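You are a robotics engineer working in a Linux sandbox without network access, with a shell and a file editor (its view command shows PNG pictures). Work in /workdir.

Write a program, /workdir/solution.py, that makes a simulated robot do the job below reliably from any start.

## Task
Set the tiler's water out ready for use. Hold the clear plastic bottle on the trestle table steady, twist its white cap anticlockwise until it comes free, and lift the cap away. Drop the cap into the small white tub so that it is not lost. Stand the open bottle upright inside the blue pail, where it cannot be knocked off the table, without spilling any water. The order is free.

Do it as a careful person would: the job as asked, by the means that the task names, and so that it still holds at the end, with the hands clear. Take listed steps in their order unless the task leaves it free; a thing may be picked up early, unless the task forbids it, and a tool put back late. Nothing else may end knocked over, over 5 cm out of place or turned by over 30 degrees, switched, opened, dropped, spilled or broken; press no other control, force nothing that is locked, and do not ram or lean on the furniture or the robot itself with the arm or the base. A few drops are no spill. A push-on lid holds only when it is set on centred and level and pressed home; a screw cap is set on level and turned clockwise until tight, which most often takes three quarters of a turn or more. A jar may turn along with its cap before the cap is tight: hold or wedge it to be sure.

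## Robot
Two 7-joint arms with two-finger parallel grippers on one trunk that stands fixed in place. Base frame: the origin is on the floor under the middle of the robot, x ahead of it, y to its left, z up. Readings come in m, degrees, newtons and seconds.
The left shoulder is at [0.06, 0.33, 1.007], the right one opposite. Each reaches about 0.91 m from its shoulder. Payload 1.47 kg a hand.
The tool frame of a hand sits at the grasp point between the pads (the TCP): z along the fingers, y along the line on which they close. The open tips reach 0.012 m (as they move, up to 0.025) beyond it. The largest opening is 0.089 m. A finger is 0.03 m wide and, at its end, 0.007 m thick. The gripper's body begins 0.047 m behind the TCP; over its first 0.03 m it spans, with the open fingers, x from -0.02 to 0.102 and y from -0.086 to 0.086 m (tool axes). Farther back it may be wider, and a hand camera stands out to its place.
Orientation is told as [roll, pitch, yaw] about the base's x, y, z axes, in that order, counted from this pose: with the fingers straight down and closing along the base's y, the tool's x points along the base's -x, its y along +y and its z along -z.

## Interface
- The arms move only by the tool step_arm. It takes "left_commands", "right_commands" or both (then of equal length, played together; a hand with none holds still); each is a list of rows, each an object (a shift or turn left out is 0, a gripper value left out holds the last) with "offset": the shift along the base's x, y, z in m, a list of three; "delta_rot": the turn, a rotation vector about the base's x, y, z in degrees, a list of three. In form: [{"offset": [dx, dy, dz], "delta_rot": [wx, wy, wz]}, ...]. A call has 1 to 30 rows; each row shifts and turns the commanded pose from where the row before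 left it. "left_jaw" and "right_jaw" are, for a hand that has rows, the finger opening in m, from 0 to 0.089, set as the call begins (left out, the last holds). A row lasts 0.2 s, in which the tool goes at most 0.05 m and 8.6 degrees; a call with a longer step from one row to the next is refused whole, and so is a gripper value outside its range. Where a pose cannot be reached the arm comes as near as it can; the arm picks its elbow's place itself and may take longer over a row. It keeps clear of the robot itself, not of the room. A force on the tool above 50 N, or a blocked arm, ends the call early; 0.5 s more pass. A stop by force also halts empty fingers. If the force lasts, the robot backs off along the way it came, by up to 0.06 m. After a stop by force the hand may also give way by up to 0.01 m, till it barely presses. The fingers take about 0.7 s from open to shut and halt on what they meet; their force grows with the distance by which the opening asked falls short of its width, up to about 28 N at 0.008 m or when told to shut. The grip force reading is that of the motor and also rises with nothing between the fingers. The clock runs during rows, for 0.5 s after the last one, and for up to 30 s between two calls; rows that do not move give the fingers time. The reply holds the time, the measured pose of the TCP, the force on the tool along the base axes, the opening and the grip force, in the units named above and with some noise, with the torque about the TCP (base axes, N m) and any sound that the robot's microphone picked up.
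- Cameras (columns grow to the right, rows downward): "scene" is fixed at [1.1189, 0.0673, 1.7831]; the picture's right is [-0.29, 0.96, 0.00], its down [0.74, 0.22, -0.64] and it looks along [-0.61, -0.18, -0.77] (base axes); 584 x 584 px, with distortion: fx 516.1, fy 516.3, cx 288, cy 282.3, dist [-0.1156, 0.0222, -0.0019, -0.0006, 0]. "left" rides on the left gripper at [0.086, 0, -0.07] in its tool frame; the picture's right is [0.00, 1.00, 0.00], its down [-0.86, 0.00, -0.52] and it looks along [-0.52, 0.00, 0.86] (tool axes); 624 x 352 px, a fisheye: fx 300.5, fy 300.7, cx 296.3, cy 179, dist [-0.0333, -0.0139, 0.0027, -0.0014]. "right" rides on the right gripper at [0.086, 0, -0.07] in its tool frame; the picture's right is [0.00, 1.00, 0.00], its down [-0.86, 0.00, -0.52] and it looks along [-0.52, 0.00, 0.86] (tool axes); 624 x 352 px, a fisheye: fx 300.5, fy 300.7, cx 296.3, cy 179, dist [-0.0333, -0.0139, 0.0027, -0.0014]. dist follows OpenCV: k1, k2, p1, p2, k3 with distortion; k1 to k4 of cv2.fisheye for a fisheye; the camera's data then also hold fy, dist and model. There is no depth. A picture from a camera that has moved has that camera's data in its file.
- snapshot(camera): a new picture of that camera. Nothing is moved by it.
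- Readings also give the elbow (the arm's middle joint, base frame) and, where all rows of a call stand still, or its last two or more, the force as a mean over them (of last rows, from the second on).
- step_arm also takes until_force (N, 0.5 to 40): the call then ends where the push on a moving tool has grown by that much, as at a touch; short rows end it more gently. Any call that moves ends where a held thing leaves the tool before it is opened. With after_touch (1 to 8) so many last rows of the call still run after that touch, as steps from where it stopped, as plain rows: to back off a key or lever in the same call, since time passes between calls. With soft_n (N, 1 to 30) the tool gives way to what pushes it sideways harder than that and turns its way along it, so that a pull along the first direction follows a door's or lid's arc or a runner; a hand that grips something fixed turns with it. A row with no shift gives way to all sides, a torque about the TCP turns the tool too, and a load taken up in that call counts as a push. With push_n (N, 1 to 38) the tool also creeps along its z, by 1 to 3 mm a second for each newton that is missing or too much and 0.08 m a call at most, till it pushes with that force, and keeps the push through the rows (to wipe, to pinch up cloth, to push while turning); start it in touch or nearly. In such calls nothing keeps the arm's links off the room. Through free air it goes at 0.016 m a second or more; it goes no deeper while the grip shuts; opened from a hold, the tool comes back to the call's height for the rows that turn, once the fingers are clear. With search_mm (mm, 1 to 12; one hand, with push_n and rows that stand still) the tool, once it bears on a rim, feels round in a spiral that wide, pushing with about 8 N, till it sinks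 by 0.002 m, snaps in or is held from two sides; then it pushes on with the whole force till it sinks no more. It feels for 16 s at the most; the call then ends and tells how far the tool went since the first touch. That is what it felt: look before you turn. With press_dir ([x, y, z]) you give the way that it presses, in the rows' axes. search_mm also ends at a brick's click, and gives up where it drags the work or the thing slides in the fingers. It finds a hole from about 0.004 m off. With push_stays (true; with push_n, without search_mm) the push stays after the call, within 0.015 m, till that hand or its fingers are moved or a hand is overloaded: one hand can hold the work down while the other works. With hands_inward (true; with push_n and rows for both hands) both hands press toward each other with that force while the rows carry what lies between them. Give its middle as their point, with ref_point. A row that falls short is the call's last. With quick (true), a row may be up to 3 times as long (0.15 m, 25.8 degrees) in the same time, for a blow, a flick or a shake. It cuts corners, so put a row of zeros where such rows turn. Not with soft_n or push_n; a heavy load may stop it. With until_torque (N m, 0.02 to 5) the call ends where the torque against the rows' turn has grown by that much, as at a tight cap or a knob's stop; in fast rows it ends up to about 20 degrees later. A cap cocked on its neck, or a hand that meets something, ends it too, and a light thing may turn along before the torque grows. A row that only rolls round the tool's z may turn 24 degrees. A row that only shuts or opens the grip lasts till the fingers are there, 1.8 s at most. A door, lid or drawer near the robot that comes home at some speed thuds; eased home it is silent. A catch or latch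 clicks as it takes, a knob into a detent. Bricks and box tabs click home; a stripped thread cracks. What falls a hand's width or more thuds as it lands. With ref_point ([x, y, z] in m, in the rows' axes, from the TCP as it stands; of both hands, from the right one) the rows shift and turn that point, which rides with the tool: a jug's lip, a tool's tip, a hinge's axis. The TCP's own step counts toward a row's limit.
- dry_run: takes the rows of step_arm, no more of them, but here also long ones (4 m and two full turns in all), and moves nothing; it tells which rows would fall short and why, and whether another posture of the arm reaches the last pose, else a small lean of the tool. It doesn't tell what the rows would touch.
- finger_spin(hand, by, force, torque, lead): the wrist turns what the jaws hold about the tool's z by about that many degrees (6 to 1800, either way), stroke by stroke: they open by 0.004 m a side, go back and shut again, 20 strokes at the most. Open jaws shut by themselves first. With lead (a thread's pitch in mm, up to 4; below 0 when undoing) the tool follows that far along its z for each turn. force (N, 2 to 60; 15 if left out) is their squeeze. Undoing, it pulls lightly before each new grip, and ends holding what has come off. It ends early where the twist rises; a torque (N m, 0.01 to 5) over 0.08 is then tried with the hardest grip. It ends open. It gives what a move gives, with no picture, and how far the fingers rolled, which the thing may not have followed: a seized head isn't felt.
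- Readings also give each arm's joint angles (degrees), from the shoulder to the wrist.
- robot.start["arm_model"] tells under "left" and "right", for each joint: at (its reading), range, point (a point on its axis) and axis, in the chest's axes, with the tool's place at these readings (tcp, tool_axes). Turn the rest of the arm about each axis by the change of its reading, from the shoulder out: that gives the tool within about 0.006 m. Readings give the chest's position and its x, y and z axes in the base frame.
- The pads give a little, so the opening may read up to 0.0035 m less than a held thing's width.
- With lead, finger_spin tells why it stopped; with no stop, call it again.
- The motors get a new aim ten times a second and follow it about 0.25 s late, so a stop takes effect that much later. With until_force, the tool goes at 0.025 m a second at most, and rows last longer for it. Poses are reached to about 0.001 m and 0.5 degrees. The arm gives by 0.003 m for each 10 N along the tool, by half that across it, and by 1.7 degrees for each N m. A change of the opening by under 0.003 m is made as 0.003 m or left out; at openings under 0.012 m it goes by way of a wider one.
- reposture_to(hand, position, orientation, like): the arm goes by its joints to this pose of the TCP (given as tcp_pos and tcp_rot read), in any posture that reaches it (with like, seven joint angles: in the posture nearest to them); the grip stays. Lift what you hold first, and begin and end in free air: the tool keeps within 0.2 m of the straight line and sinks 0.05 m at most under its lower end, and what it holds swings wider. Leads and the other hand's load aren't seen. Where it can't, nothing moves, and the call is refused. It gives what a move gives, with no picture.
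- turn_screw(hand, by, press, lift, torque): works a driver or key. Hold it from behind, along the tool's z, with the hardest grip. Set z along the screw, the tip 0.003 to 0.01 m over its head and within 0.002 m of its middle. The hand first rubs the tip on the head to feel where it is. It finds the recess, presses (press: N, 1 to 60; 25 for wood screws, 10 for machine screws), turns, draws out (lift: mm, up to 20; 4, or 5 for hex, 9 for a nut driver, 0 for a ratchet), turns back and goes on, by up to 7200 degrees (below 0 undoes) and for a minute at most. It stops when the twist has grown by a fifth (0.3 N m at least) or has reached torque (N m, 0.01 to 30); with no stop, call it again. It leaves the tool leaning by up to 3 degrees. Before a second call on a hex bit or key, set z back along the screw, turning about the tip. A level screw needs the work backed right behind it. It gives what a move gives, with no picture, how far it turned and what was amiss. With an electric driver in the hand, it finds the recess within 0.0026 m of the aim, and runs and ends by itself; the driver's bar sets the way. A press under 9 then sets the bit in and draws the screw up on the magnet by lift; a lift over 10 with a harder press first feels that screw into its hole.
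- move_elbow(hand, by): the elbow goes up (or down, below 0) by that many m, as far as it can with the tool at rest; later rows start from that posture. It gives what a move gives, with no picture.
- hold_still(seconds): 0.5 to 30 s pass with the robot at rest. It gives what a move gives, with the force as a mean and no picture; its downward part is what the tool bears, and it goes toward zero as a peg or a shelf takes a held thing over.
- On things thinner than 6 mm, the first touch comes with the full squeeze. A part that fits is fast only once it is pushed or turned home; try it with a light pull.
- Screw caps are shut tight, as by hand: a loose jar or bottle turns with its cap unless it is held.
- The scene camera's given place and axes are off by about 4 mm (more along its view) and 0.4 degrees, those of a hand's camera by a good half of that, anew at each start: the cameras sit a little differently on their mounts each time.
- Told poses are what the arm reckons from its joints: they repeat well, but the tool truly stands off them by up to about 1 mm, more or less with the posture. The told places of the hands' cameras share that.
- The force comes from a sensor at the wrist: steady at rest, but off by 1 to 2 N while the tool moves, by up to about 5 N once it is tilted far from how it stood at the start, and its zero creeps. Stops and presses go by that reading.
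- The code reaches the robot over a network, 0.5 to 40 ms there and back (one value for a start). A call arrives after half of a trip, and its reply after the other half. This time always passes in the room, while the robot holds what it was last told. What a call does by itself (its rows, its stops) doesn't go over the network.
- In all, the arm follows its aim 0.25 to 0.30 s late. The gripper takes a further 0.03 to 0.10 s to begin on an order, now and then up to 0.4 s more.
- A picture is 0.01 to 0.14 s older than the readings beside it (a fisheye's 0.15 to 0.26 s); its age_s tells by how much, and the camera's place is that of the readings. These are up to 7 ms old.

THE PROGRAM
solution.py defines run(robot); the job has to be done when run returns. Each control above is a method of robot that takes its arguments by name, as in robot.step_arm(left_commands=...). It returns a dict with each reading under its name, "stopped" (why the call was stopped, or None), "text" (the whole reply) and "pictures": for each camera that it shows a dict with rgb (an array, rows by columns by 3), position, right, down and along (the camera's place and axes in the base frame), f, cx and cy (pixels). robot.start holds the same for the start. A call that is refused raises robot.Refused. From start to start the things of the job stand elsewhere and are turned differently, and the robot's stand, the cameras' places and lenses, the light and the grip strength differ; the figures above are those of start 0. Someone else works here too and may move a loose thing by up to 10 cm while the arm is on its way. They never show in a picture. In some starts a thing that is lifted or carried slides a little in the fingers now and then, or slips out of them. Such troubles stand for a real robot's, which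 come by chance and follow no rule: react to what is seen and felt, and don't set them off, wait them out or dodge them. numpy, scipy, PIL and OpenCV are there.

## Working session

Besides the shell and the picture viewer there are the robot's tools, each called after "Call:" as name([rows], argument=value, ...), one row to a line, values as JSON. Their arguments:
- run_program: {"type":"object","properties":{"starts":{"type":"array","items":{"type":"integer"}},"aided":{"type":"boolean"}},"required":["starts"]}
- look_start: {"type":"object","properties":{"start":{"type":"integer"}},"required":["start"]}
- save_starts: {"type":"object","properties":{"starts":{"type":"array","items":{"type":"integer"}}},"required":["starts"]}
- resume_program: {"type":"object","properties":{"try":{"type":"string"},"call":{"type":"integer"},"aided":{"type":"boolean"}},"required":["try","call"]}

Start 0 reads:
time: 0.0
left_tcp_pos: [0.355, 0.1651, 1.1891]
left_tcp_rot: [0.0, 0.0, 0.0]
left_contact_force: [0.0, 0.0, 0.0]
left_torque: [0.0, 0.0, 0.0]
left_width: 0.0888
left_grip_force: 0.1
left_joint angles: [72.8, -26.9, -29.0, 101.3, -13.0, 102.3, -136.4]
left_elbow: [0.0571, 0.4249, 1.289]
right_tcp_pos: [0.3594, -0.1567, 1.2623]
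right_tcp_rot: [0.1, 0.0, -0.1]
right_contact_force: [0.0, 0.0, 0.0]
right_torque: [0.0, 0.0, 0.0]
right_width: 0.0888
right_grip_force: 0.0
right_joint angles: [62.5, -14.9, -23.9, 80.1, -6.4, 113.3, -143.1]
right_elbow: [0.066, -0.365, 1.3029]
chest position: [-0.0, -0.0001, 1.007]
chest axes: [[1.0, -0.0002, 0.0], [0.0002, 1.0, 0.0], [0.0, 0.0, 1.0]]
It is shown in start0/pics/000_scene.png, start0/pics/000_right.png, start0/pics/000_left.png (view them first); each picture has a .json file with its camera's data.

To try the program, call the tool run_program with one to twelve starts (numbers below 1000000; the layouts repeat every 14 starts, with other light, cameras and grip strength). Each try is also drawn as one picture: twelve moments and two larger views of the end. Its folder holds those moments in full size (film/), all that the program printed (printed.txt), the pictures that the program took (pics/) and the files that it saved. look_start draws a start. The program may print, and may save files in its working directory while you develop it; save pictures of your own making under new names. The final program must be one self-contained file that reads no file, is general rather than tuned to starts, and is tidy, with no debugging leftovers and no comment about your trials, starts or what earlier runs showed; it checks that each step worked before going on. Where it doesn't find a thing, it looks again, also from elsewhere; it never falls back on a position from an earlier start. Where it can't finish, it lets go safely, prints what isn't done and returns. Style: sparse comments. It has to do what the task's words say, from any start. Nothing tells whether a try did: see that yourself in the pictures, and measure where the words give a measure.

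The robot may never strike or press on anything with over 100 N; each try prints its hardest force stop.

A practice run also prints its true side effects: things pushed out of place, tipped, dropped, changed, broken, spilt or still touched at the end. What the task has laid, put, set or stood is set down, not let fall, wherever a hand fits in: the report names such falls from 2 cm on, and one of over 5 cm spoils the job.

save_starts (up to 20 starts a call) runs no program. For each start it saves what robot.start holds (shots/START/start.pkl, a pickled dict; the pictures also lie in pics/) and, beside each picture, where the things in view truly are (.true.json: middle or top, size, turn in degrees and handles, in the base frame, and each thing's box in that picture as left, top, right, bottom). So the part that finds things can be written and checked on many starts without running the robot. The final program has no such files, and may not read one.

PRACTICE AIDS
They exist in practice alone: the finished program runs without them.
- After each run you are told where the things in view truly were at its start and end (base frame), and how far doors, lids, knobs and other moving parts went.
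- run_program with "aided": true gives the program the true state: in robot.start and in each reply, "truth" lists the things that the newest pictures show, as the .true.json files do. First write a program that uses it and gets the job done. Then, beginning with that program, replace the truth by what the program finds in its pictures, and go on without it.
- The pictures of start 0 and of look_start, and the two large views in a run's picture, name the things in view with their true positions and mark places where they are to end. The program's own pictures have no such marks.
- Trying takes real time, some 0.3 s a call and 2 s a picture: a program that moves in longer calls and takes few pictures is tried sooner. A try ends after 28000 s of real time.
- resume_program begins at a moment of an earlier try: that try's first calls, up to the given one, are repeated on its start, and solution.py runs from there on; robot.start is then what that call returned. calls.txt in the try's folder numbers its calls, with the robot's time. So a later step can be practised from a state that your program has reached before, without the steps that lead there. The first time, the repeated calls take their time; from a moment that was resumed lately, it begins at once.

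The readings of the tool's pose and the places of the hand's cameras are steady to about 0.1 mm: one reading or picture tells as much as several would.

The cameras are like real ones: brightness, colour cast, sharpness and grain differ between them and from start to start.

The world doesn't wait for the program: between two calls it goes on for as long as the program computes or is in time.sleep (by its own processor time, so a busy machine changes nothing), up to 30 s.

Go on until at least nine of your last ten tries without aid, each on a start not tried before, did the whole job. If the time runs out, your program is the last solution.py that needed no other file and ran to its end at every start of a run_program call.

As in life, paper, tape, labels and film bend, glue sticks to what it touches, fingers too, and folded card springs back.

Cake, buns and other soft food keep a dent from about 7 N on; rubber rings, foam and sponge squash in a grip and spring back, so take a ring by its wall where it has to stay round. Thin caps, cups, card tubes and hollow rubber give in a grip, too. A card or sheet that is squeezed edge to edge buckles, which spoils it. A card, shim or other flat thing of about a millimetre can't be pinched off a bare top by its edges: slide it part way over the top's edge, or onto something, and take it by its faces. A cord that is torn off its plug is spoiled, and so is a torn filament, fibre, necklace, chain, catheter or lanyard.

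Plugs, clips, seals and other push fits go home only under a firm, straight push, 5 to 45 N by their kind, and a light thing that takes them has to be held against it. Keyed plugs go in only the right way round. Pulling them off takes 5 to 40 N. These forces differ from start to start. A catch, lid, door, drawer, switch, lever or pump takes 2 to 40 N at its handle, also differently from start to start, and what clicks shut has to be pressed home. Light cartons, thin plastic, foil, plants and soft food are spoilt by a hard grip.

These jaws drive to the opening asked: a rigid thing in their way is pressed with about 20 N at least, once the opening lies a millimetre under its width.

```bash
cd /workdir; ls -laR . | head -50; cat start0/pics/*.json; nproc; python3 -c "import cv2, numpy, scipy; print(cv2.__version__, numpy.__version__, scipy.__version__)"
```

```text
.:
total 16
drwxr-xr-x  4 agent agent 4096 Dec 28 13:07 .
drwxr-xr-x 22 root  root  4096 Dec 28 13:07 ..
drwxr-xr-x  2 agent agent 4096 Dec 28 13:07 pics
drwxr-xr-x  3 agent agent 4096 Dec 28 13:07 start0

./pics:
total 8
drwxr-xr-x 2 agent agent 4096 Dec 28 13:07 .
drwxr-xr-x 4 agent agent 4096 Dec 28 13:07 ..

./start0:
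total 12
drwxr-xr-x 3 agent agent 4096 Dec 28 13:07 .
drwxr-xr-x 4 agent agent 4096 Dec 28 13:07 ..
drwxr-xr-x 2 agent agent 4096 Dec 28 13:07 pics

./start0/pics:
total 1108
drwxr-xr-x 2 agent agent   4096 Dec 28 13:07 .
drwxr-xr-x 3 agent agent   4096 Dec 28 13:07 ..
-rw-r--r-- 1 agent agent    271 Jan  1  1970 000_left.json
-rw-r--r-- 1 agent agent 258363 Jan  1  1970 000_left.png
-rw-r--r-- 1 agent agent    272 Jan  1  1970 000_right.json
-rw-r--r-- 1 agent agent 316097 Jan  1  1970 000_right.png
-rw-r--r-- 1 agent agent    273 Jan  1  1970 000_scene.json
-rw-r--r-- 1 agent agent 529522 Jan  1  1970 000_scene.png
{"position": [0.2692, 0.1645, 1.2586], "right": [-0.0, 1.0, 0.0021], "down": [0.8558, -0.0011, 0.5173], "along": [0.5173, 0.0017, -0.8558], "f": 300.5, "cx": 296.3, "cy": 179.0, "fy": 300.7, "dist": [-0.0333, -0.0139, 0.0027, -0.0014], "model": "fisheye", "age_s": 0.206}{"position": [0.2735, -0.1574, 1.3325], "right": [0.0016, 1.0, 0.0033], "down": [0.8561, -0.0031, 0.5168], "along": [0.5168, 0.002, -0.8561], "f": 300.5, "cx": 296.3, "cy": 179.0, "fy": 300.7, "dist": [-0.0333, -0.0139, 0.0027, -0.0014], "model": "fisheye", "age_s": 0.21}{"position": [1.1189, 0.0673, 1.7831], "right": [-0.2897, 0.9571, 0.0], "down": [0.737, 0.2231, -0.638], "along": [-0.6106, -0.1848, -0.77], "f": 516.1, "cx": 288.0, "cy": 282.3, "fy": 516.3, "dist": [-0.1156, 0.0222, -0.0019, -0.0006, 0], "model": "radial", "age_s": 0.04}2
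4.12.0 2.3.5 1.16.1
```

View /workdir/start0/pics/000_scene.png

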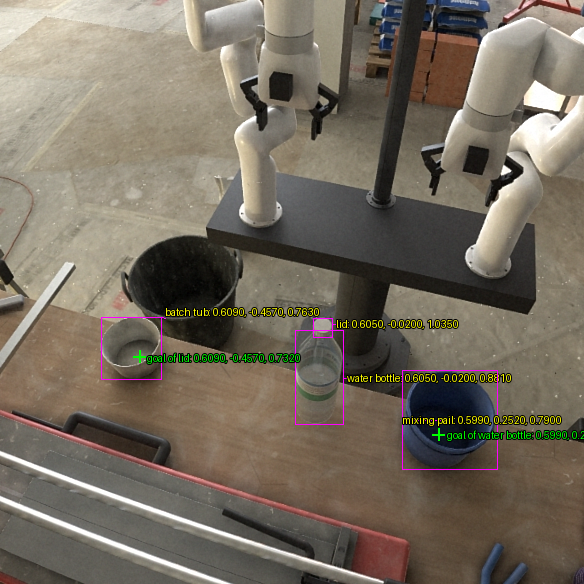

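View /workdir/start0/pics/000_left.png

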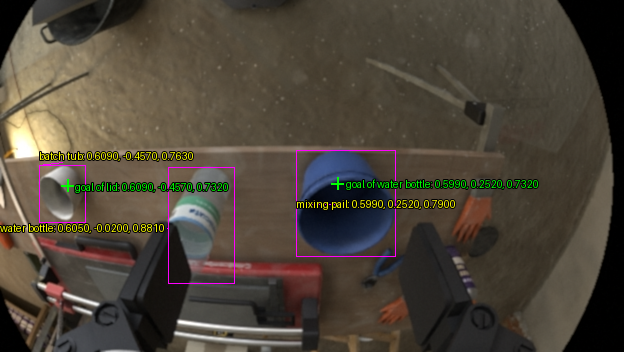

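View /workdir/start0/pics/000_right.png

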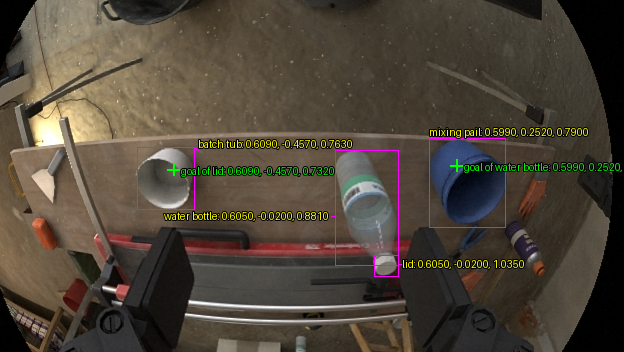

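Call:
save_starts(starts=[0,1,2,3,4,5,6,7,8,9,10,11,12,13,14,15,16,17,18,19])

```text
shots/0: start.pkl, pics/000_scene.true.json, pics/000_right.true.json, pics/000_left.true.json
shots/1: start.pkl, pics/000_scene.true.json, pics/000_right.true.json, pics/000_left.true.json
shots/2: start.pkl, pics/000_scene.true.json, pics/000_right.true.json, pics/000_left.true.json
shots/3: start.pkl, pics/000_scene.true.json, pics/000_right.true.json, pics/000_left.true.json
shots/4: start.pkl, pics/000_scene.true.json, pics/000_right.true.json, pics/000_left.true.json
shots/5: start.pkl, pics/000_scene.true.json, pics/000_right.true.json, pics/000_left.true.json
shots/6: start.pkl, pics/000_scene.true.json, pics/000_right.true.json, pics/000_left.true.json
shots/7: start.pkl, pics/000_scene.true.json, pics/000_right.true.json, pics/000_left.true.json
shots/8: start.pkl, pics/000_scene.true.json, pics/000_right.true.json, pics/000_left.true.json
shots/9: start.pkl, pics/000_scene.true.json, pics/000_right.true.json, pics/000_left.true.json
shots/10: start.pkl, pics/000_scene.true.json, pics/000_right.true.json, pics/000_left.true.json
shots/11: start.pkl, pics/000_scene.true.json, pics/000_right.true.json, pics/000_left.true.json
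shots/12: start.pkl, pics/000_scene.true.json, pics/000_right.true.json, pics/000_left.true.json
shots/13: start.pkl, pics/000_scene.true.json, pics/000_right.true.json, pics/000_left.true.json
shots/14: start.pkl, pics/000_scene.true.json, pics/000_right.true.json, pics/000_left.true.json
shots/15: start.pkl, pics/000_scene.true.json, pics/000_right.true.json, pics/000_left.true.json
shots/16: start.pkl, pics/000_scene.true.json, pics/000_right.true.json, pics/000_left.true.json
shots/17: start.pkl, pics/000_scene.true.json, pics/000_right.true.json, pics/000_left.true.json
shots/18: start.pkl, pics/000_scene.true.json, pics/000_right.true.json, pics/000_left.true.json
shots/19: start.pkl, pics/000_scene.true.json, pics/000_right.true.json, pics/000_left.true.json
```

```bash
cd /workdir; ls shots/0 shots/0/pics; cat shots/0/pics/000_scene.true.json; echo; python3 -c "
import pickle, pprint, numpy as np
s=pickle.load(open('shots/0/start.pkl','rb'))
for k,v in s.items():
    if k=='pictures':
        for c,p in v.items():
            print(c,{a:(b.shape if a=='rgb' else b) for a,b in p.items()})
    else: print(k); pprint.pprint(v,width=200)
"
```

```text
shots/0:
pics
start.pkl

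shots/0/pics:
000_left.json
000_left.png
000_left.true.json
000_right.json
000_right.png
000_right.true.json
000_scene.json
000_scene.png
000_scene.true.json
{"time_s": 0.0, "things": [{"name": "water bottle", "centre": [0.605, -0.02, 0.881], "size": [0.088, 0.088, 0.313], "yaw": -153.0, "tilt": 0, "foot_top_z": [0.725, 1.038], "box": [295, 330, 343, 424]}, {"name": "lid", "centre": [0.605, -0.02, 1.035], "size": [0.033, 0.033, 0.013], "yaw": -153.0, "tilt": 0, "foot_top_z": [1.028, 1.041], "box": [313, 318, 332, 337]}, {"name": "batch tub", "centre": [0.609, -0.457, 0.763], "size": [0.136, 0.133, 0.076], "yaw": 143.0, "tilt": 0, "foot_top_z": [0.725, 0.801], "box": [101, 317, 161, 379]}, {"name": "mixing pail", "centre": [0.599, 0.252, 0.79], "size": [0.17, 0.17, 0.13], "yaw": -90.0, "tilt": 0, "foot_top_z": [0.725, 0.855], "box": [402, 370, 497, 469]}]}
stopped
None
text
('time: 0.0\n'
 'left_tcp_pos: [0.355, 0.1651, 1.1891]\n'
 'left_tcp_rot: [0.0, 0.0, 0.0]\n'
 'left_contact_force: [0.0, 0.0, 0.0]\n'
 'left_torque: [0.0, 0.0, 0.0]\n'
 'left_width: 0.0888\n'
 'left_grip_force: 0.1\n'
 'left_joint angles: [72.8, -26.9, -29.0, 101.3, -13.0, 102.3, -136.4]\n'
 'left_elbow: [0.0571, 0.4249, 1.289]\n'
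 'right_tcp_pos: [0.3594, -0.1567, 1.2623]\n'
 'right_tcp_rot: [0.1, 0.0, -0.1]\n'
 'right_contact_force: [0.0, 0.0, 0.0]\n'
 'right_torque: [0.0, 0.0, 0.0]\n'
 'right_width: 0.0888\n'
 'right_grip_force: 0.0\n'
 'right_joint angles: [62.5, -14.9, -23.9, 80.1, -6.4, 113.3, -143.1]\n'
 'right_elbow: [0.066, -0.365, 1.3029]\n'
 'chest position: [-0.0, -0.0001, 1.007]\n'
 'chest axes: [[1.0, -0.0002, 0.0], [0.0002, 1.0, 0.0], [0.0, 0.0, 1.0]]')
time
0.0
left_tcp_pos
[0.355, 0.1651, 1.1891]
left_tcp_rot
[0.0, 0.0, 0.0]
left_contact_force
[0.0, 0.0, 0.0]
left_torque
[0.0, 0.0, 0.0]
left_width
0.0888
left_grip_force
0.1
left_joint angles
[72.8, -26.9, -29.0, 101.3, -13.0, 102.3, -136.4]
left_elbow
[0.0571, 0.4249, 1.289]
right_tcp_pos
[0.3594, -0.1567, 1.2623]
right_tcp_rot
[0.1, 0.0, -0.1]
right_contact_force
[0.0, 0.0, 0.0]
right_torque
[0.0, 0.0, 0.0]
right_width
0.0888
right_grip_force
0.0
right_joint angles
[62.5, -14.9, -23.9, 80.1, -6.4, 113.3, -143.1]
right_elbow
[0.066, -0.365, 1.3029]
chest position
[-0.0, -0.0001, 1.007]
chest axes
[[1.0, -0.0002, 0.0], [0.0002, 1.0, 0.0], [0.0, 0.0, 1.0]]
scene {'position': array([1.1189, 0.0673, 1.7831]), 'right': array([-0.2897,  0.9571,  0.    ]), 'down': array([ 0.737 ,  0.2231, -0.638 ]), 'along': array([-0.6106, -0.1848, -0.77  ]), 'f': 516.1, 'cx': 288.0, 'cy': 282.3, 'fy': 516.3, 'dist': array([-0.1156,  0.0222, -0.0019, -0.0006,  0.    ]), 'model': 'radial', 'age_s': 0.04, 'rgb': (584, 584, 3)}
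right {'position': array([ 0.2735, -0.1574,  1.3325]), 'right': array([0.0016, 1.    , 0.0033]), 'down': array([ 0.8561, -0.0031,  0.5168]), 'along': array([ 0.5168,  0.002 , -0.8561]), 'f': 300.5, 'cx': 296.3, 'cy': 179.0, 'fy': 300.7, 'dist': array([-0.0333, -0.0139,  0.0027, -0.0014]), 'model': 'fisheye', 'age_s': 0.21, 'rgb': (352, 624, 3)}
left {'position': array([0.2692, 0.1645, 1.2586]), 'right': array([-0.    ,  1.    ,  0.0021]), 'down': array([ 0.8558, -0.0011,  0.5173]), 'along': array([ 0.5173,  0.0017, -0.8558]), 'f': 300.5, 'cx': 296.3, 'cy': 179.0, 'fy': 300.7, 'dist': array([-0.0333, -0.0139,  0.0027, -0.0014]), 'model': 'fisheye', 'age_s': 0.206, 'rgb': (352, 624, 3)}
arm_model
{'left': {'at': [72.82, -26.87, -29.05, 101.31, -13.03, 102.27, -136.38],
          'axis': [[0.0, 0.0, -1.0], [0.9554, 0.2954, 0.0], [0.1335, -0.4317, -0.8921], [0.7072, 0.6721, -0.2194], [-0.707, 0.6746, -0.2125], [0.6902, 0.7236, 0.0009], [-0.0005, -0.0007, 1.0]],
          'point': [[0.06, 0.33, 0.0], [0.06, 0.33, 0.0], [0.0209, 0.4565, 0.2614], [0.0573, 0.4249, 0.2821], [0.2999, 0.2175, 0.4287], [0.2999, 0.2175, 0.4287], [0.3549, 0.1651, 0.3317]],
          'range': [[-175.0, 175.0], [-116.0, 118.0], [-175.0, 175.0], [-3.0, 181.0], [-175.0, 175.0], [-95.0, 178.0], [-175.0, 175.0]],
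          'slides': [False, False, False, False, False, False, False],
          'tcp': [0.355, 0.1653, 0.1819],
          'tool_axes': [[-1.0, 0.0004, -0.0005], [0.0004, 1.0, 0.0007], [0.0005, 0.0007, -1.0]]},
 'right': {'at': [62.49, -14.85, -23.89, 80.14, -6.4, 113.27, -143.11],
           'axis': [[0.0, 0.0, 1.0], [-0.8869, 0.4619, 0.0], [-0.1184, -0.2273, 0.9666], [-0.6302, 0.7695, 0.1038], [0.7358, 0.5491, 0.3964], [-0.5986, 0.8011, 0.0015], [0.0002, 0.002, -1.0]],
           'point': [[0.06, -0.33, 0.0], [0.06, -0.33, 0.0], [0.0253, -0.3966, 0.2832], [0.0656, -0.3653, 0.2955], [0.2984, -0.2025, 0.502], [0.2984, -0.2025, 0.502], [0.3593, -0.1568, 0.4051]],
           'range': [[-175.0, 175.0], [-116.0, 118.0], [-175.0, 175.0], [-3.0, 181.0], [-175.0, 175.0], [-95.0, 178.0], [-175.0, 175.0]],
           'slides': [False, False, False, False, False, False, False],
           'tcp': [0.3593, -0.1565, 0.2553],
           'tool_axes': [[-1.0, 0.0021, -0.0002], [0.0021, 1.0, 0.002], [0.0002, 0.002, -1.0]]}}
```

```bash
cd /workdir; python3 -c "
import pickle, json, numpy as np
for i in range(20):
    s=pickle.load(open(f'shots/{i}/start.pkl','rb'))
    print(i,'L',s['left_tcp_pos'],s['left_tcp_rot'],'R',s['right_tcp_pos'],s['right_tcp_rot'],'chest',s['chest position'],s['chest axes'][0], 'cam',s['pictures']['scene']['position'], s['pictures']['scene']['along'],s['pictures']['scene']['f'])
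    th={}
    for c in ['scene','left','right']:
        t=json.load(open(f'shots/{i}/pics/000_{c}.true.json'))
        for x in t['things']: th.setdefault(x['name'],(x,[]))[1].append(c[0])
    for n,(x,cs) in th.items(): print('    ',n,x['centre'],x['size'],x['yaw'],x['foot_top_z'],cs)
"
python3 -c "
import cv2, numpy as np, pickle
ims=[pickle.load(open(f'/workdir/shots/{i}/start.pkl','rb'))['pictures']['scene']['rgb'][:,:,::-1] for i in range(20)]
for k in range(0,18,6):
    cv2.imwrite(f'/workdir/pics/m{k}.png',np.vstack([np.hstack(ims[k:k+3]),np.hstack(ims[k+3:k+6])]))
"
```

```text
0 L [0.355, 0.1651, 1.1891] [0.0, 0.0, 0.0] R [0.3594, -0.1567, 1.2623] [0.1, 0.0, -0.1] chest [-0.0, -0.0001, 1.007] [1.0, -0.0002, 0.0] cam [1.1189 0.0673 1.7831] [-0.6106 -0.1848 -0.77  ] 516.1
     water bottle [0.605, -0.02, 0.881] [0.088, 0.088, 0.313] -153.0 [0.725, 1.038] ['s', 'l', 'r']
     lid [0.605, -0.02, 1.035] [0.033, 0.033, 0.013] -153.0 [1.028, 1.041] ['s', 'l', 'r']
     batch tub [0.609, -0.457, 0.763] [0.136, 0.133, 0.076] 143.0 [0.725, 0.801] ['s', 'l', 'r']
     mixing pail [0.599, 0.252, 0.79] [0.17, 0.17, 0.13] -90.0 [0.725, 0.855] ['s', 'l', 'r']
1 L [0.3503, 0.1752, 1.2029] [0.0, 0.0, -0.1] R [0.3163, -0.051, 1.2744] [0.0, 0.0, 0.0] chest [-0.0001, -0.0, 1.007] [1.0, 0.0, 0.0] cam [ 0.3765 -0.452   1.7161] [ 0.2001  0.5465 -0.8132] 680.0
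     water bottle [0.615, 0.059, 0.881] [0.088, 0.088, 0.313] 111.0 [0.725, 1.038] ['s', 'l', 'r']
     lid [0.615, 0.059, 1.035] [0.033, 0.033, 0.013] 111.0 [1.028, 1.041] ['s', 'l', 'r']
     batch tub [0.647, -0.171, 0.763] [0.136, 0.133, 0.076] 93.0 [0.725, 0.801] ['s', 'l', 'r']
     mixing pail [0.637, 0.289, 0.79] [0.17, 0.17, 0.13] -75.0 [0.725, 0.855] ['s', 'l', 'r']
2 L [0.3457, 0.1841, 1.2522] [0.0, 0.0, 0.0] R [0.3123, -0.0718, 1.2705] [0.0, 0.0, 0.0] chest [-0.0, -0.0001, 1.007] [1.0, -0.0002, 0.0] cam [ 0.3269 -0.5725  1.6185] [ 0.3096  0.6519 -0.6922] 619.0
     water bottle [0.653, 0.059, 0.881] [0.088, 0.088, 0.313] -178.0 [0.725, 1.038] ['s', 'l', 'r']
     lid [0.653, 0.059, 1.035] [0.033, 0.033, 0.013] -178.0 [1.028, 1.041] ['s', 'l', 'r']
     batch tub [0.652, -0.176, 0.763] [0.136, 0.133, 0.076] 36.0 [0.725, 0.801] ['s', 'l', 'r']
     mixing pail [0.671, 0.244, 0.79] [0.17, 0.17, 0.13] -113.0 [0.725, 0.855] ['s', 'l', 'r']
3 L [0.367, 0.1378, 1.2333] [0.1, -0.1, 0.0] R [0.3572, -0.1614, 1.2278] [0.1, -0.1, 0.0] chest [-0.0001, 0.0, 1.0068] [1.0, -0.0002, 0.0] cam [ 1.0488 -0.5817  1.6703] [-0.5082  0.4583 -0.7292] 515.3
     water bottle [0.619, -0.043, 0.881] [0.088, 0.088, 0.313] 149.0 [0.725, 1.038] ['s', 'l', 'r']
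     lid [0.619, -0.043, 1.035] [0.033, 0.033, 0.013] 149.0 [1.028, 1.041] ['s', 'l', 'r']
     batch tub [0.606, -0.391, 0.763] [0.136, 0.133, 0.076] 56.0 [0.725, 0.801] ['s', 'l', 'r']
     mixing pail [0.64, 0.35, 0.79] [0.17, 0.17, 0.13] -24.0 [0.725, 0.855] ['s', 'l', 'r']
4 L [0.364, 0.1453, 1.2293] [0.0, 0.0, 0.0] R [0.3556, -0.1646, 1.2376] [0.0, 0.0, 0.0] chest [-0.0, -0.0, 1.007] [1.0, 0.0, 0.0] cam [0.7467 0.5541 1.7234] [-0.2202 -0.5802 -0.7841] 566.9
     water bottle [0.692, 0.004, 0.881] [0.088, 0.088, 0.313] 128.0 [0.725, 1.038] ['s', 'l', 'r']
     lid [0.692, 0.004, 1.035] [0.033, 0.033, 0.013] 128.0 [1.028, 1.041] ['s', 'l', 'r']
     batch tub [0.713, -0.237, 0.763] [0.136, 0.133, 0.076] -30.0 [0.725, 0.801] ['s', 'l', 'r']
     mixing pail [0.678, 0.209, 0.79] [0.17, 0.17, 0.13] -141.0 [0.725, 0.855] ['s', 'l', 'r']
5 L [0.349, 0.1782, 1.2663] [0.0, 0.0, 0.0] R [0.3585, -0.1568, 1.2326] [0.1, 0.0, 0.0] chest [0.0001, 0.0001, 1.007] [1.0, 0.0, 0.0] cam [ 1.0846 -0.4679  1.6025] [-0.596   0.4226 -0.6827] 490.7
     water bottle [0.647, -0.023, 0.881] [0.088, 0.088, 0.313] 133.0 [0.725, 1.038] ['s', 'l', 'r']
     lid [0.647, -0.023, 1.035] [0.033, 0.033, 0.013] 133.0 [1.028, 1.041] ['s', 'l', 'r']
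     batch tub [0.634, -0.285, 0.763] [0.136, 0.133, 0.076] -43.0 [0.725, 0.801] ['s', 'l', 'r']
     mixing pail [0.624, 0.207, 0.79] [0.17, 0.17, 0.13] 113.0 [0.725, 0.855] ['s', 'l', 'r']
6 L [0.3649, 0.1418, 1.1934] [0.0, 0.0, -0.1] R [0.3594, -0.1561, 1.1824] [0.0, 0.1, -0.1] chest [-0.0001, -0.0001, 1.007] [1.0, -0.0002, 0.0] cam [ 1.0714 -0.4426  1.7173] [-0.5062  0.3272 -0.7979] 514.7
     water bottle [0.701, -0.057, 0.881] [0.088, 0.088, 0.313] -8.0 [0.725, 1.038] ['s', 'l', 'r']
     lid [0.701, -0.057, 1.035] [0.033, 0.033, 0.013] -8.0 [1.028, 1.041] ['s', 'l', 'r']
     batch tub [0.699, -0.354, 0.763] [0.136, 0.133, 0.076] -127.0 [0.725, 0.801] ['s', 'l', 'r']
     mixing pail [0.68, 0.128, 0.79] [0.17, 0.17, 0.13] -49.0 [0.725, 0.855] ['s', 'l', 'r']
7 L [0.3869, 0.0601, 1.1805] [0.0, 0.0, -0.1] R [0.3209, -0.2252, 1.1999] [0.0, 0.0, -0.1] chest [0.0, -0.0001, 1.0068] [1.0, -0.0002, 0.0] cam [0.5498 0.3081 1.704 ] [-0.0483 -0.5523 -0.8323] 608.7
     water bottle [0.664, -0.19, 0.881] [0.088, 0.088, 0.313] 10.0 [0.725, 1.038] ['s', 'l', 'r']
     lid [0.664, -0.19, 1.035] [0.033, 0.033, 0.013] 10.0 [1.028, 1.041] ['s', 'l', 'r']
     batch tub [0.607, -0.455, 0.763] [0.136, 0.133, 0.076] -92.0 [0.725, 0.801] ['s', 'l', 'r']
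     mixing pail [0.632, -0.007, 0.79] [0.17, 0.17, 0.13] 99.0 [0.725, 0.855] ['s', 'l', 'r']
8 L [0.3726, 0.1221, 1.2347] [0.3, -0.3, -0.2] R [0.3553, -0.1645, 1.2183] [-0.1, 0.0, 0.1] chest [0.0002, 0.0, 1.0069] [1.0, 0.0, 0.0] cam [ 1.1808 -0.0045  1.6904] [-0.6883 -0.0902 -0.7198] 565.8
     water bottle [0.598, -0.16, 0.881] [0.088, 0.088, 0.313] -61.0 [0.725, 1.038] ['s', 'l', 'r']
     lid [0.598, -0.16, 1.035] [0.033, 0.033, 0.013] -61.0 [1.028, 1.041] ['s', 'l', 'r']
     batch tub [0.639, -0.361, 0.763] [0.136, 0.133, 0.076] -106.0 [0.725, 0.801] ['s', 'l', 'r']
     mixing pail [0.638, 0.183, 0.79] [0.17, 0.17, 0.13] 54.0 [0.725, 0.855] ['s', 'l', 'r']
9 L [0.3758, 0.1078, 1.2335] [0.1, 0.2, 0.1] R [0.3219, -0.2228, 1.2657] [0.1, -0.1, 0.0] chest [-0.0, -0.0001, 1.007] [1.0, -0.0002, 0.0] cam [ 0.984  -0.7331  2.0087] [-0.3775  0.4428 -0.8133] 662.0
     water bottle [0.574, -0.076, 0.881] [0.088, 0.088, 0.313] 166.0 [0.725, 1.038] ['s', 'l', 'r']
     lid [0.574, -0.076, 1.035] [0.033, 0.033, 0.013] 166.0 [1.028, 1.041] ['s', 'l', 'r']
     batch tub [0.605, -0.39, 0.763] [0.136, 0.133, 0.076] -76.0 [0.725, 0.801] ['s', 'l', 'r']
     mixing pail [0.602, 0.122, 0.79] [0.17, 0.17, 0.13] 72.0 [0.725, 0.855] ['s', 'l', 'r']
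10 L [0.372, 0.122, 1.1704] [0.0, 0.0, -0.1] R [0.3624, -0.1482, 1.2479] [0.0, 0.0, 0.0] chest [0.0, 0.0001, 1.007] [1.0, -0.0002, 0.0] cam [0.717  0.4513 1.7286] [-0.2252 -0.5305 -0.8172] 589.7
     water bottle [0.652, -0.06, 0.881] [0.088, 0.088, 0.313] 27.0 [0.725, 1.038] ['s', 'l', 'r']
     lid [0.652, -0.06, 1.035] [0.033, 0.033, 0.013] 27.0 [1.028, 1.041] ['s', 'l', 'r']
     batch tub [0.623, -0.263, 0.763] [0.136, 0.133, 0.076] -48.0 [0.725, 0.801] ['s', 'l', 'r']
     mixing pail [0.627, 0.163, 0.79] [0.17, 0.17, 0.13] -149.0 [0.725, 0.855] ['s', 'l', 'r']
11 L [0.3098, 0.0822, 1.2515] [0.0, 0.0, 0.0] R [0.3452, -0.1847, 1.2722] [0.0, 0.0, -0.1] chest [0.0001, -0.0, 1.007] [1.0, -0.0002, 0.0] cam [0.9751 0.3731 1.6713] [-0.4881 -0.5065 -0.7108] 593.5
     water bottle [0.597, -0.099, 0.881] [0.088, 0.088, 0.313] 94.0 [0.725, 1.038] ['s', 'l', 'r']
     lid [0.597, -0.099, 1.035] [0.033, 0.033, 0.013] 94.0 [1.028, 1.041] ['s', 'l', 'r']
     batch tub [0.655, -0.37, 0.763] [0.136, 0.133, 0.076] -120.0 [0.725, 0.801] ['s', 'l', 'r']
     mixing pail [0.641, 0.128, 0.79] [0.17, 0.17, 0.13] -120.0 [0.725, 0.855] ['s', 'l', 'r']
12 L [0.3393, 0.1955, 1.2013] [0.0, 0.0, 0.0] R [0.3751, -0.1123, 1.1821] [0.0, 0.0, 0.0] chest [-0.0002, -0.0, 1.0069] [1.0, -0.0002, 0.0] cam [0.7666 0.4497 1.7374] [-0.2908 -0.4728 -0.8318] 627.9
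     water bottle [0.689, 0.028, 0.881] [0.088, 0.088, 0.313] 42.0 [0.725, 1.038] ['s', 'l', 'r']
     lid [0.689, 0.028, 1.035] [0.033, 0.033, 0.013] 42.0 [1.028, 1.041] ['s', 'l', 'r']
     batch tub [0.67, -0.27, 0.763] [0.136, 0.133, 0.076] 2.0 [0.725, 0.801] ['s', 'l', 'r']
     mixing pail [0.609, 0.201, 0.79] [0.17, 0.17, 0.13] 176.0 [0.725, 0.855] ['s', 'l', 'r']
13 L [0.3836, 0.078, 1.2222] [0.0, 0.0, 0.0] R [0.3217, -0.224, 1.225] [0.1, 0.0, -0.1] chest [-0.0001, -0.0001, 1.0072] [1.0, -0.0002, 0.0] cam [ 0.6153 -0.725   1.6565] [-0.1566  0.593  -0.7898] 552.2
     water bottle [0.612, -0.102, 0.881] [0.088, 0.088, 0.313] 89.0 [0.725, 1.038] ['s', 'l', 'r']
     lid [0.612, -0.102, 1.035] [0.033, 0.033, 0.013] 89.0 [1.028, 1.041] ['s', 'l', 'r']
     batch tub [0.57, -0.356, 0.763] [0.136, 0.133, 0.076] 51.0 [0.725, 0.801] ['s', 'l', 'r']
     mixing pail [0.568, 0.119, 0.79] [0.17, 0.17, 0.13] 50.0 [0.725, 0.855] ['s', 'l', 'r']
14 L [0.3502, 0.1754, 1.2487] [0.5, -0.1, -0.4] R [0.355, -0.1654, 1.1854] [0.0, 0.0, 0.0] chest [-0.0001, 0.0, 1.0067] [1.0, -0.0002, 0.0] cam [0.7147 0.6781 1.5764] [-0.2403 -0.7054 -0.6668] 590.0
     water bottle [0.605, -0.02, 0.881] [0.088, 0.088, 0.313] -153.0 [0.725, 1.038] ['s', 'l', 'r']
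     lid [0.605, -0.02, 1.035] [0.033, 0.033, 0.013] -153.0 [1.028, 1.041] ['s', 'l', 'r']
     batch tub [0.609, -0.457, 0.763] [0.136, 0.133, 0.076] 143.0 [0.725, 0.801] ['s', 'l', 'r']
     mixing pail [0.599, 0.252, 0.79] [0.17, 0.17, 0.13] -90.0 [0.725, 0.855] ['s', 'l', 'r']
15 L [0.3209, 0.2242, 1.1806] [0.0, 0.0, 0.0] R [0.3868, -0.0614, 1.1895] [0.0, 0.0, 0.0] chest [0.0001, -0.0, 1.0071] [1.0, -0.0002, 0.0] cam [1.0973 0.3985 1.6176] [-0.6207 -0.3825 -0.6844] 636.6
     water bottle [0.615, 0.059, 0.881] [0.088, 0.088, 0.313] 111.0 [0.725, 1.038] ['s', 'l', 'r']
     lid [0.615, 0.059, 1.035] [0.033, 0.033, 0.013] 111.0 [1.028, 1.041] ['s', 'l', 'r']
     batch tub [0.647, -0.171, 0.763] [0.136, 0.133, 0.076] 93.0 [0.725, 0.801] ['s', 'l', 'r']
     mixing pail [0.637, 0.289, 0.79] [0.17, 0.17, 0.13] -75.0 [0.725, 0.855] ['s', 'l', 'r']
16 L [0.3227, 0.2218, 1.1796] [0.0, 0.0, 0.0] R [0.37, -0.1294, 1.2047] [0.1, -0.1, -0.1] chest [0.0001, -0.0001, 1.0069] [1.0, -0.0002, 0.0] cam [ 0.8684 -0.4212  1.7034] [-0.3616  0.4478 -0.8178] 514.5
     water bottle [0.653, 0.059, 0.881] [0.088, 0.088, 0.313] -178.0 [0.725, 1.038] ['s', 'l', 'r']
     lid [0.653, 0.059, 1.035] [0.033, 0.033, 0.013] -178.0 [1.028, 1.041] ['s', 'l', 'r']
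     batch tub [0.652, -0.176, 0.763] [0.136, 0.133, 0.076] 36.0 [0.725, 0.801] ['s', 'l', 'r']
     mixing pail [0.671, 0.244, 0.79] [0.17, 0.17, 0.13] -113.0 [0.725, 0.855] ['s', 'l', 'r']
17 L [0.3445, 0.1859, 1.2103] [0.0, 0.0, -0.1] R [0.3566, -0.1616, 1.1909] [0.0, 0.0, 0.0] chest [-0.0, -0.0001, 1.007] [1.0, -0.0002, 0.0] cam [ 0.7449 -0.7099  1.7053] [-0.2417  0.5747 -0.7819] 480.7
     water bottle [0.619, -0.043, 0.881] [0.088, 0.088, 0.313] 149.0 [0.725, 1.038] ['s', 'l', 'r']
     lid [0.619, -0.043, 1.035] [0.033, 0.033, 0.013] 149.0 [1.028, 1.041] ['s', 'l', 'r']
     batch tub [0.606, -0.391, 0.763] [0.136, 0.133, 0.076] 56.0 [0.725, 0.801] ['s', 'l', 'r']
     mixing pail [0.64, 0.35, 0.79] [0.17, 0.17, 0.13] -24.0 [0.725, 0.855] ['s', 'l', 'r']
18 L [0.3582, 0.1579, 1.243] [0.1, -0.2, -0.2] R [0.3693, -0.1296, 1.2423] [0.0, 0.0, 0.0] chest [-0.0001, 0.0001, 1.0071] [1.0, 0.0, 0.0] cam [0.9978 0.3332 1.7578] [-0.4701 -0.3881 -0.7927] 605.4
     water bottle [0.692, 0.004, 0.881] [0.088, 0.088, 0.313] 128.0 [0.725, 1.038] ['s', 'l', 'r']
     lid [0.692, 0.004, 1.035] [0.033, 0.033, 0.013] 128.0 [1.028, 1.041] ['s', 'l', 'r']
     batch tub [0.713, -0.237, 0.763] [0.136, 0.133, 0.076] -30.0 [0.725, 0.801] ['s', 'l', 'r']
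     mixing pail [0.678, 0.209, 0.79] [0.17, 0.17, 0.13] -141.0 [0.725, 0.855] ['s', 'l', 'r']
19 L [0.3415, 0.191, 1.2194] [-0.1, -0.2, -0.2] R [0.3561, -0.1634, 1.2192] [0.0, 0.0, 0.0] chest [0.0001, 0.0001, 1.0069] [1.0, 0.0, 0.0] cam [0.5624 0.5318 1.7355] [-0.0832 -0.544  -0.8349] 600.6
     water bottle [0.647, -0.023, 0.881] [0.088, 0.088, 0.313] 133.0 [0.725, 1.038] ['s', 'l', 'r']
     lid [0.647, -0.023, 1.035] [0.033, 0.033, 0.013] 133.0 [1.028, 1.041] ['s', 'l', 'r']
     batch tub [0.634, -0.285, 0.763] [0.136, 0.133, 0.076] -43.0 [0.725, 0.801] ['s', 'l', 'r']
     mixing pail [0.624, 0.207, 0.79] [0.17, 0.17, 0.13] 113.0 [0.725, 0.855] ['s', 'l', 'r']
```

View /workdir/pics/m0.png

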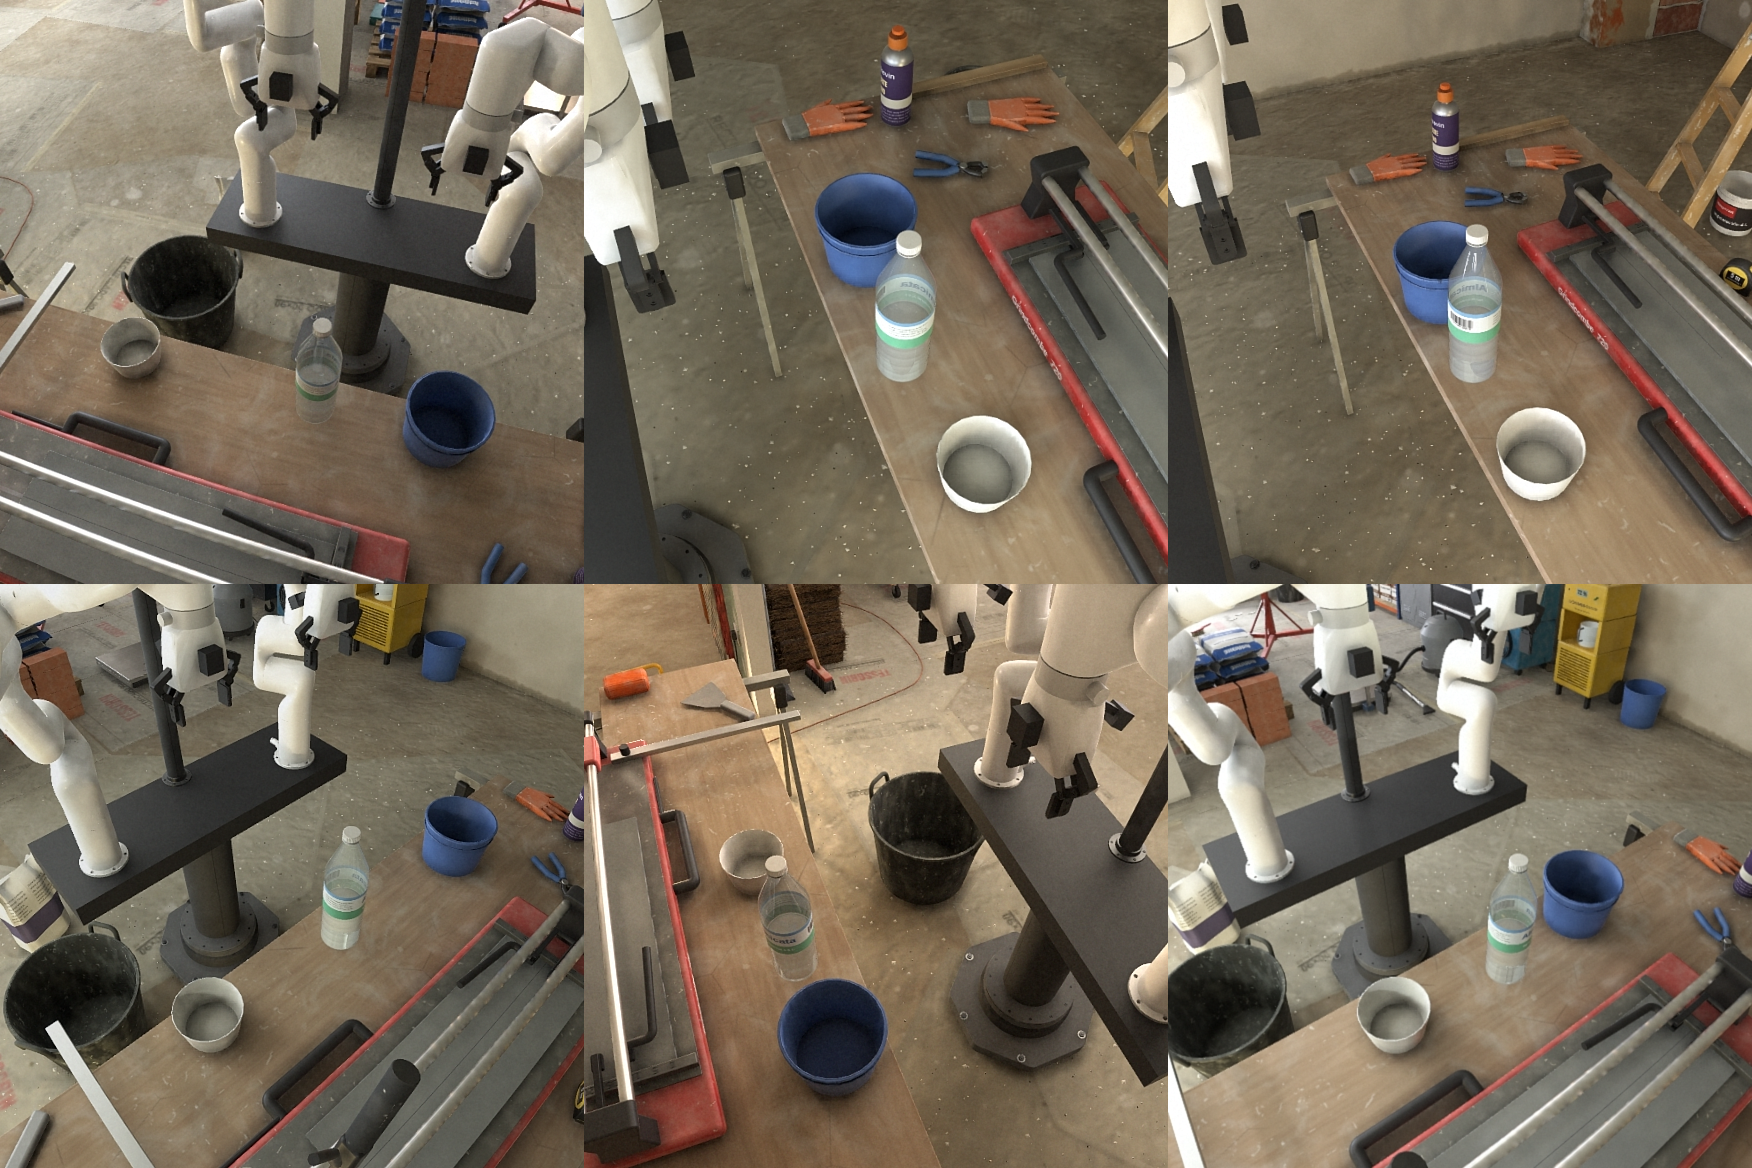

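View /workdir/pics/m6.png

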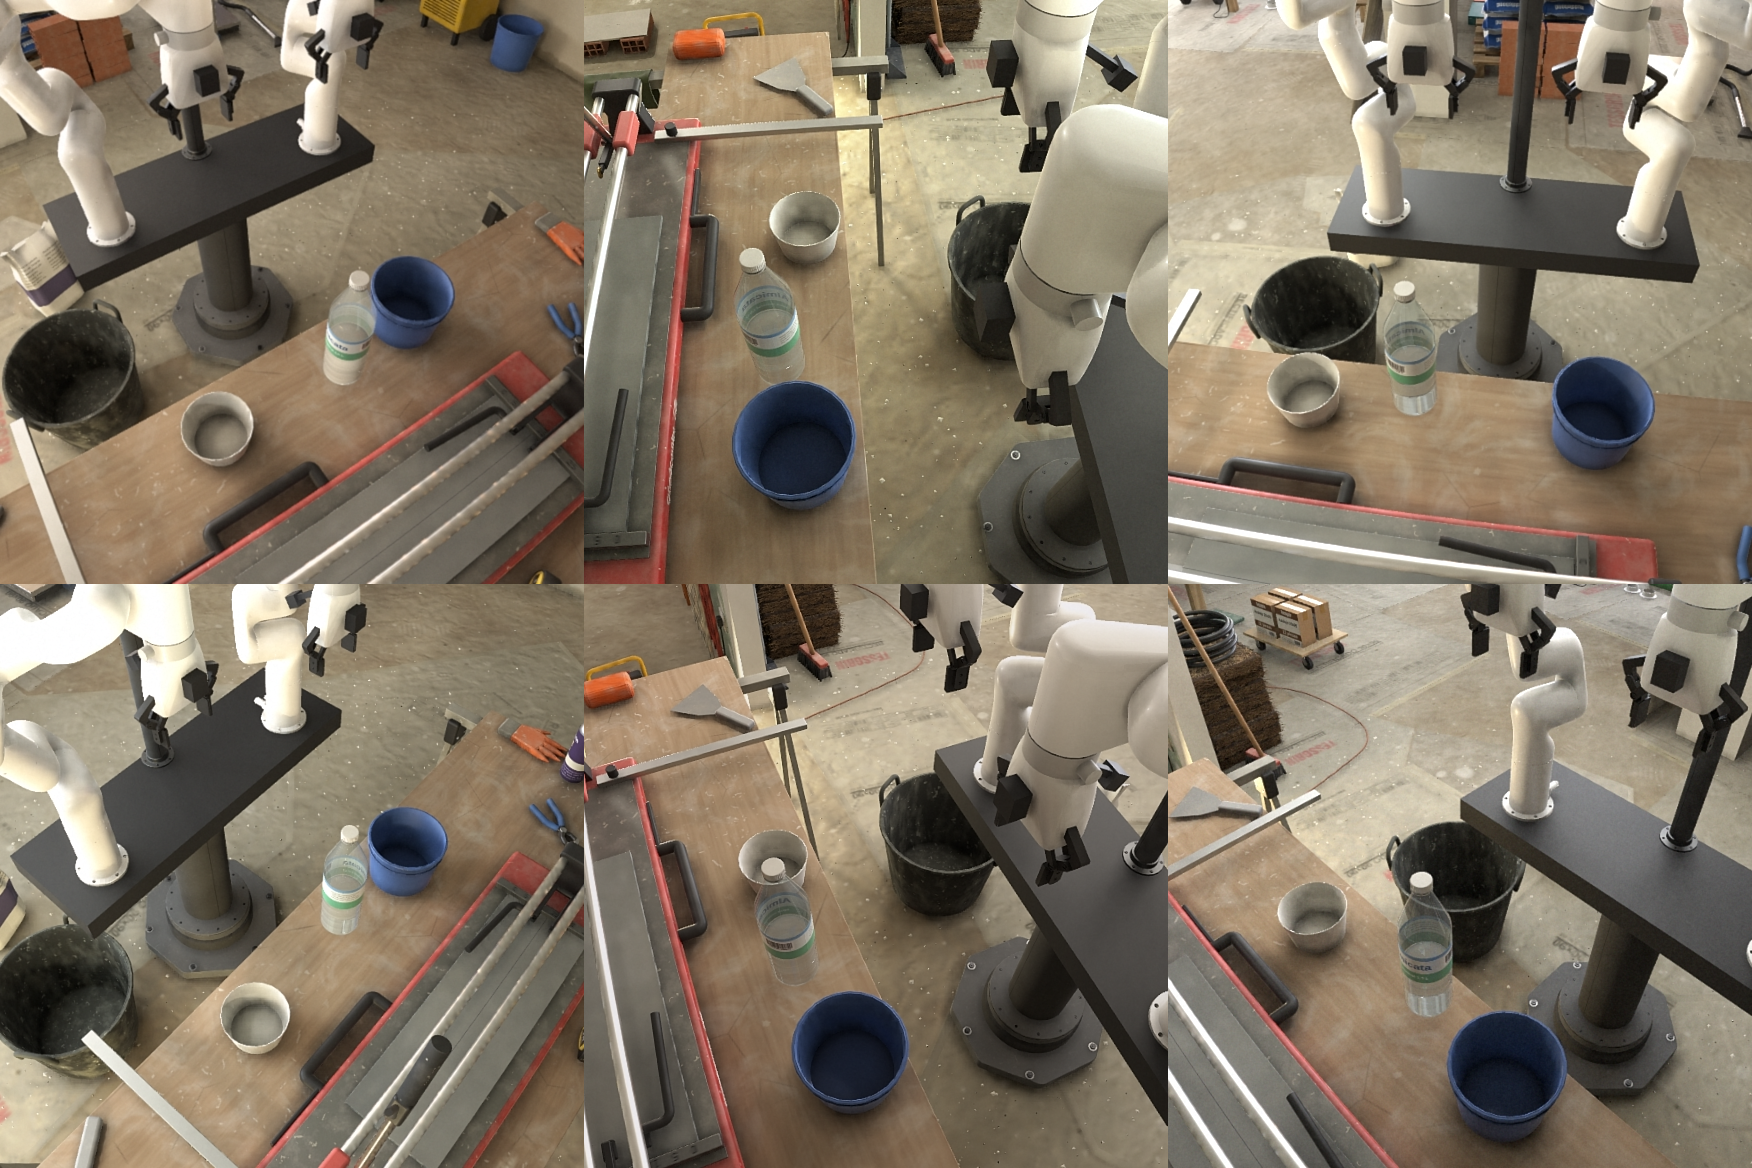

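```bash
cd /workdir; mkdir -p dev; cat > dev/common.py <<'E'
import pickle, json, numpy as np, cv2
def load(i):
    s=pickle.load(open(f'/workdir/shots/{i}/start.pkl','rb'))
    th={}
    for c in ['scene','left','right']:
        t=json.load(open(f'/workdir/shots/{i}/pics/000_{c}.true.json'))
        for x in t['things']: th.setdefault(x['name'],x)
    return s,th
def project(p,P):
    P=np.asarray(P,float)-p['position']
    x,y,z=P@p['right'],P@p['down'],P@p['along']
    d=p['dist']
    if p['model']=='fisheye':
        r=np.hypot(x,y)+1e-12; t=np.arctan2(r,z); t2=t*t
        s=t*(1+t2*(d[0]+t2*(d[1]+t2*(d[2]+t2*d[3]))))/r
        u,v=x*s,y*s
    else:
        x=x/z;y=y/z;r2=x*x+y*y;k=1+r2*(d[0]+r2*(d[1]+r2*d[4]))
        u=x*k+2*d[2]*x*y+d[3]*(r2+2*x*x); v=y*k+d[2]*(r2+2*y*y)+2*d[3]*x*y
    return np.stack([p['f']*u+p['cx'],p['fy']*v+p['cy']],-1)
def loadpic(path):
    p=json.load(open(path[:-4]+'.json'))
    for k in ['position','right','down','along','dist']: p[k]=np.array(p[k])
    p['rgb']=cv2.imread(path)[:,:,::-1].copy()
    return p
def plane_view(p,c,half=0.07,z0=0.70,z1=1.07,res=0.0005):
    c=np.array([c[0],c[1],0.]); d=c-p['position']; d[2]=0; d/=np.linalg.norm(d); s=np.array([d[1],-d[0],0])
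    a=np.arange(-half,half,res); z=np.arange(z1,z0,-res)
    P=c+a[None,:,None]*s+z[:,None,None]*np.array([0,0,1.])
    uv=project(p,P).astype(np.float32)
    return cv2.remap(p['rgb'],uv[...,0],uv[...,1],cv2.INTER_CUBIC)
E
cd dev; python3 -c "
from common import *
o=[]
for i in [1,2,5,8,11,14]:
    s,th=load(i); o.append(plane_view(s['pictures']['scene'],th['lid']['centre'],z0=0.66))
cv2.imwrite('../pics/b.png',np.hstack(o)[:,:,::-1])
"
```

```text
(no output)
```

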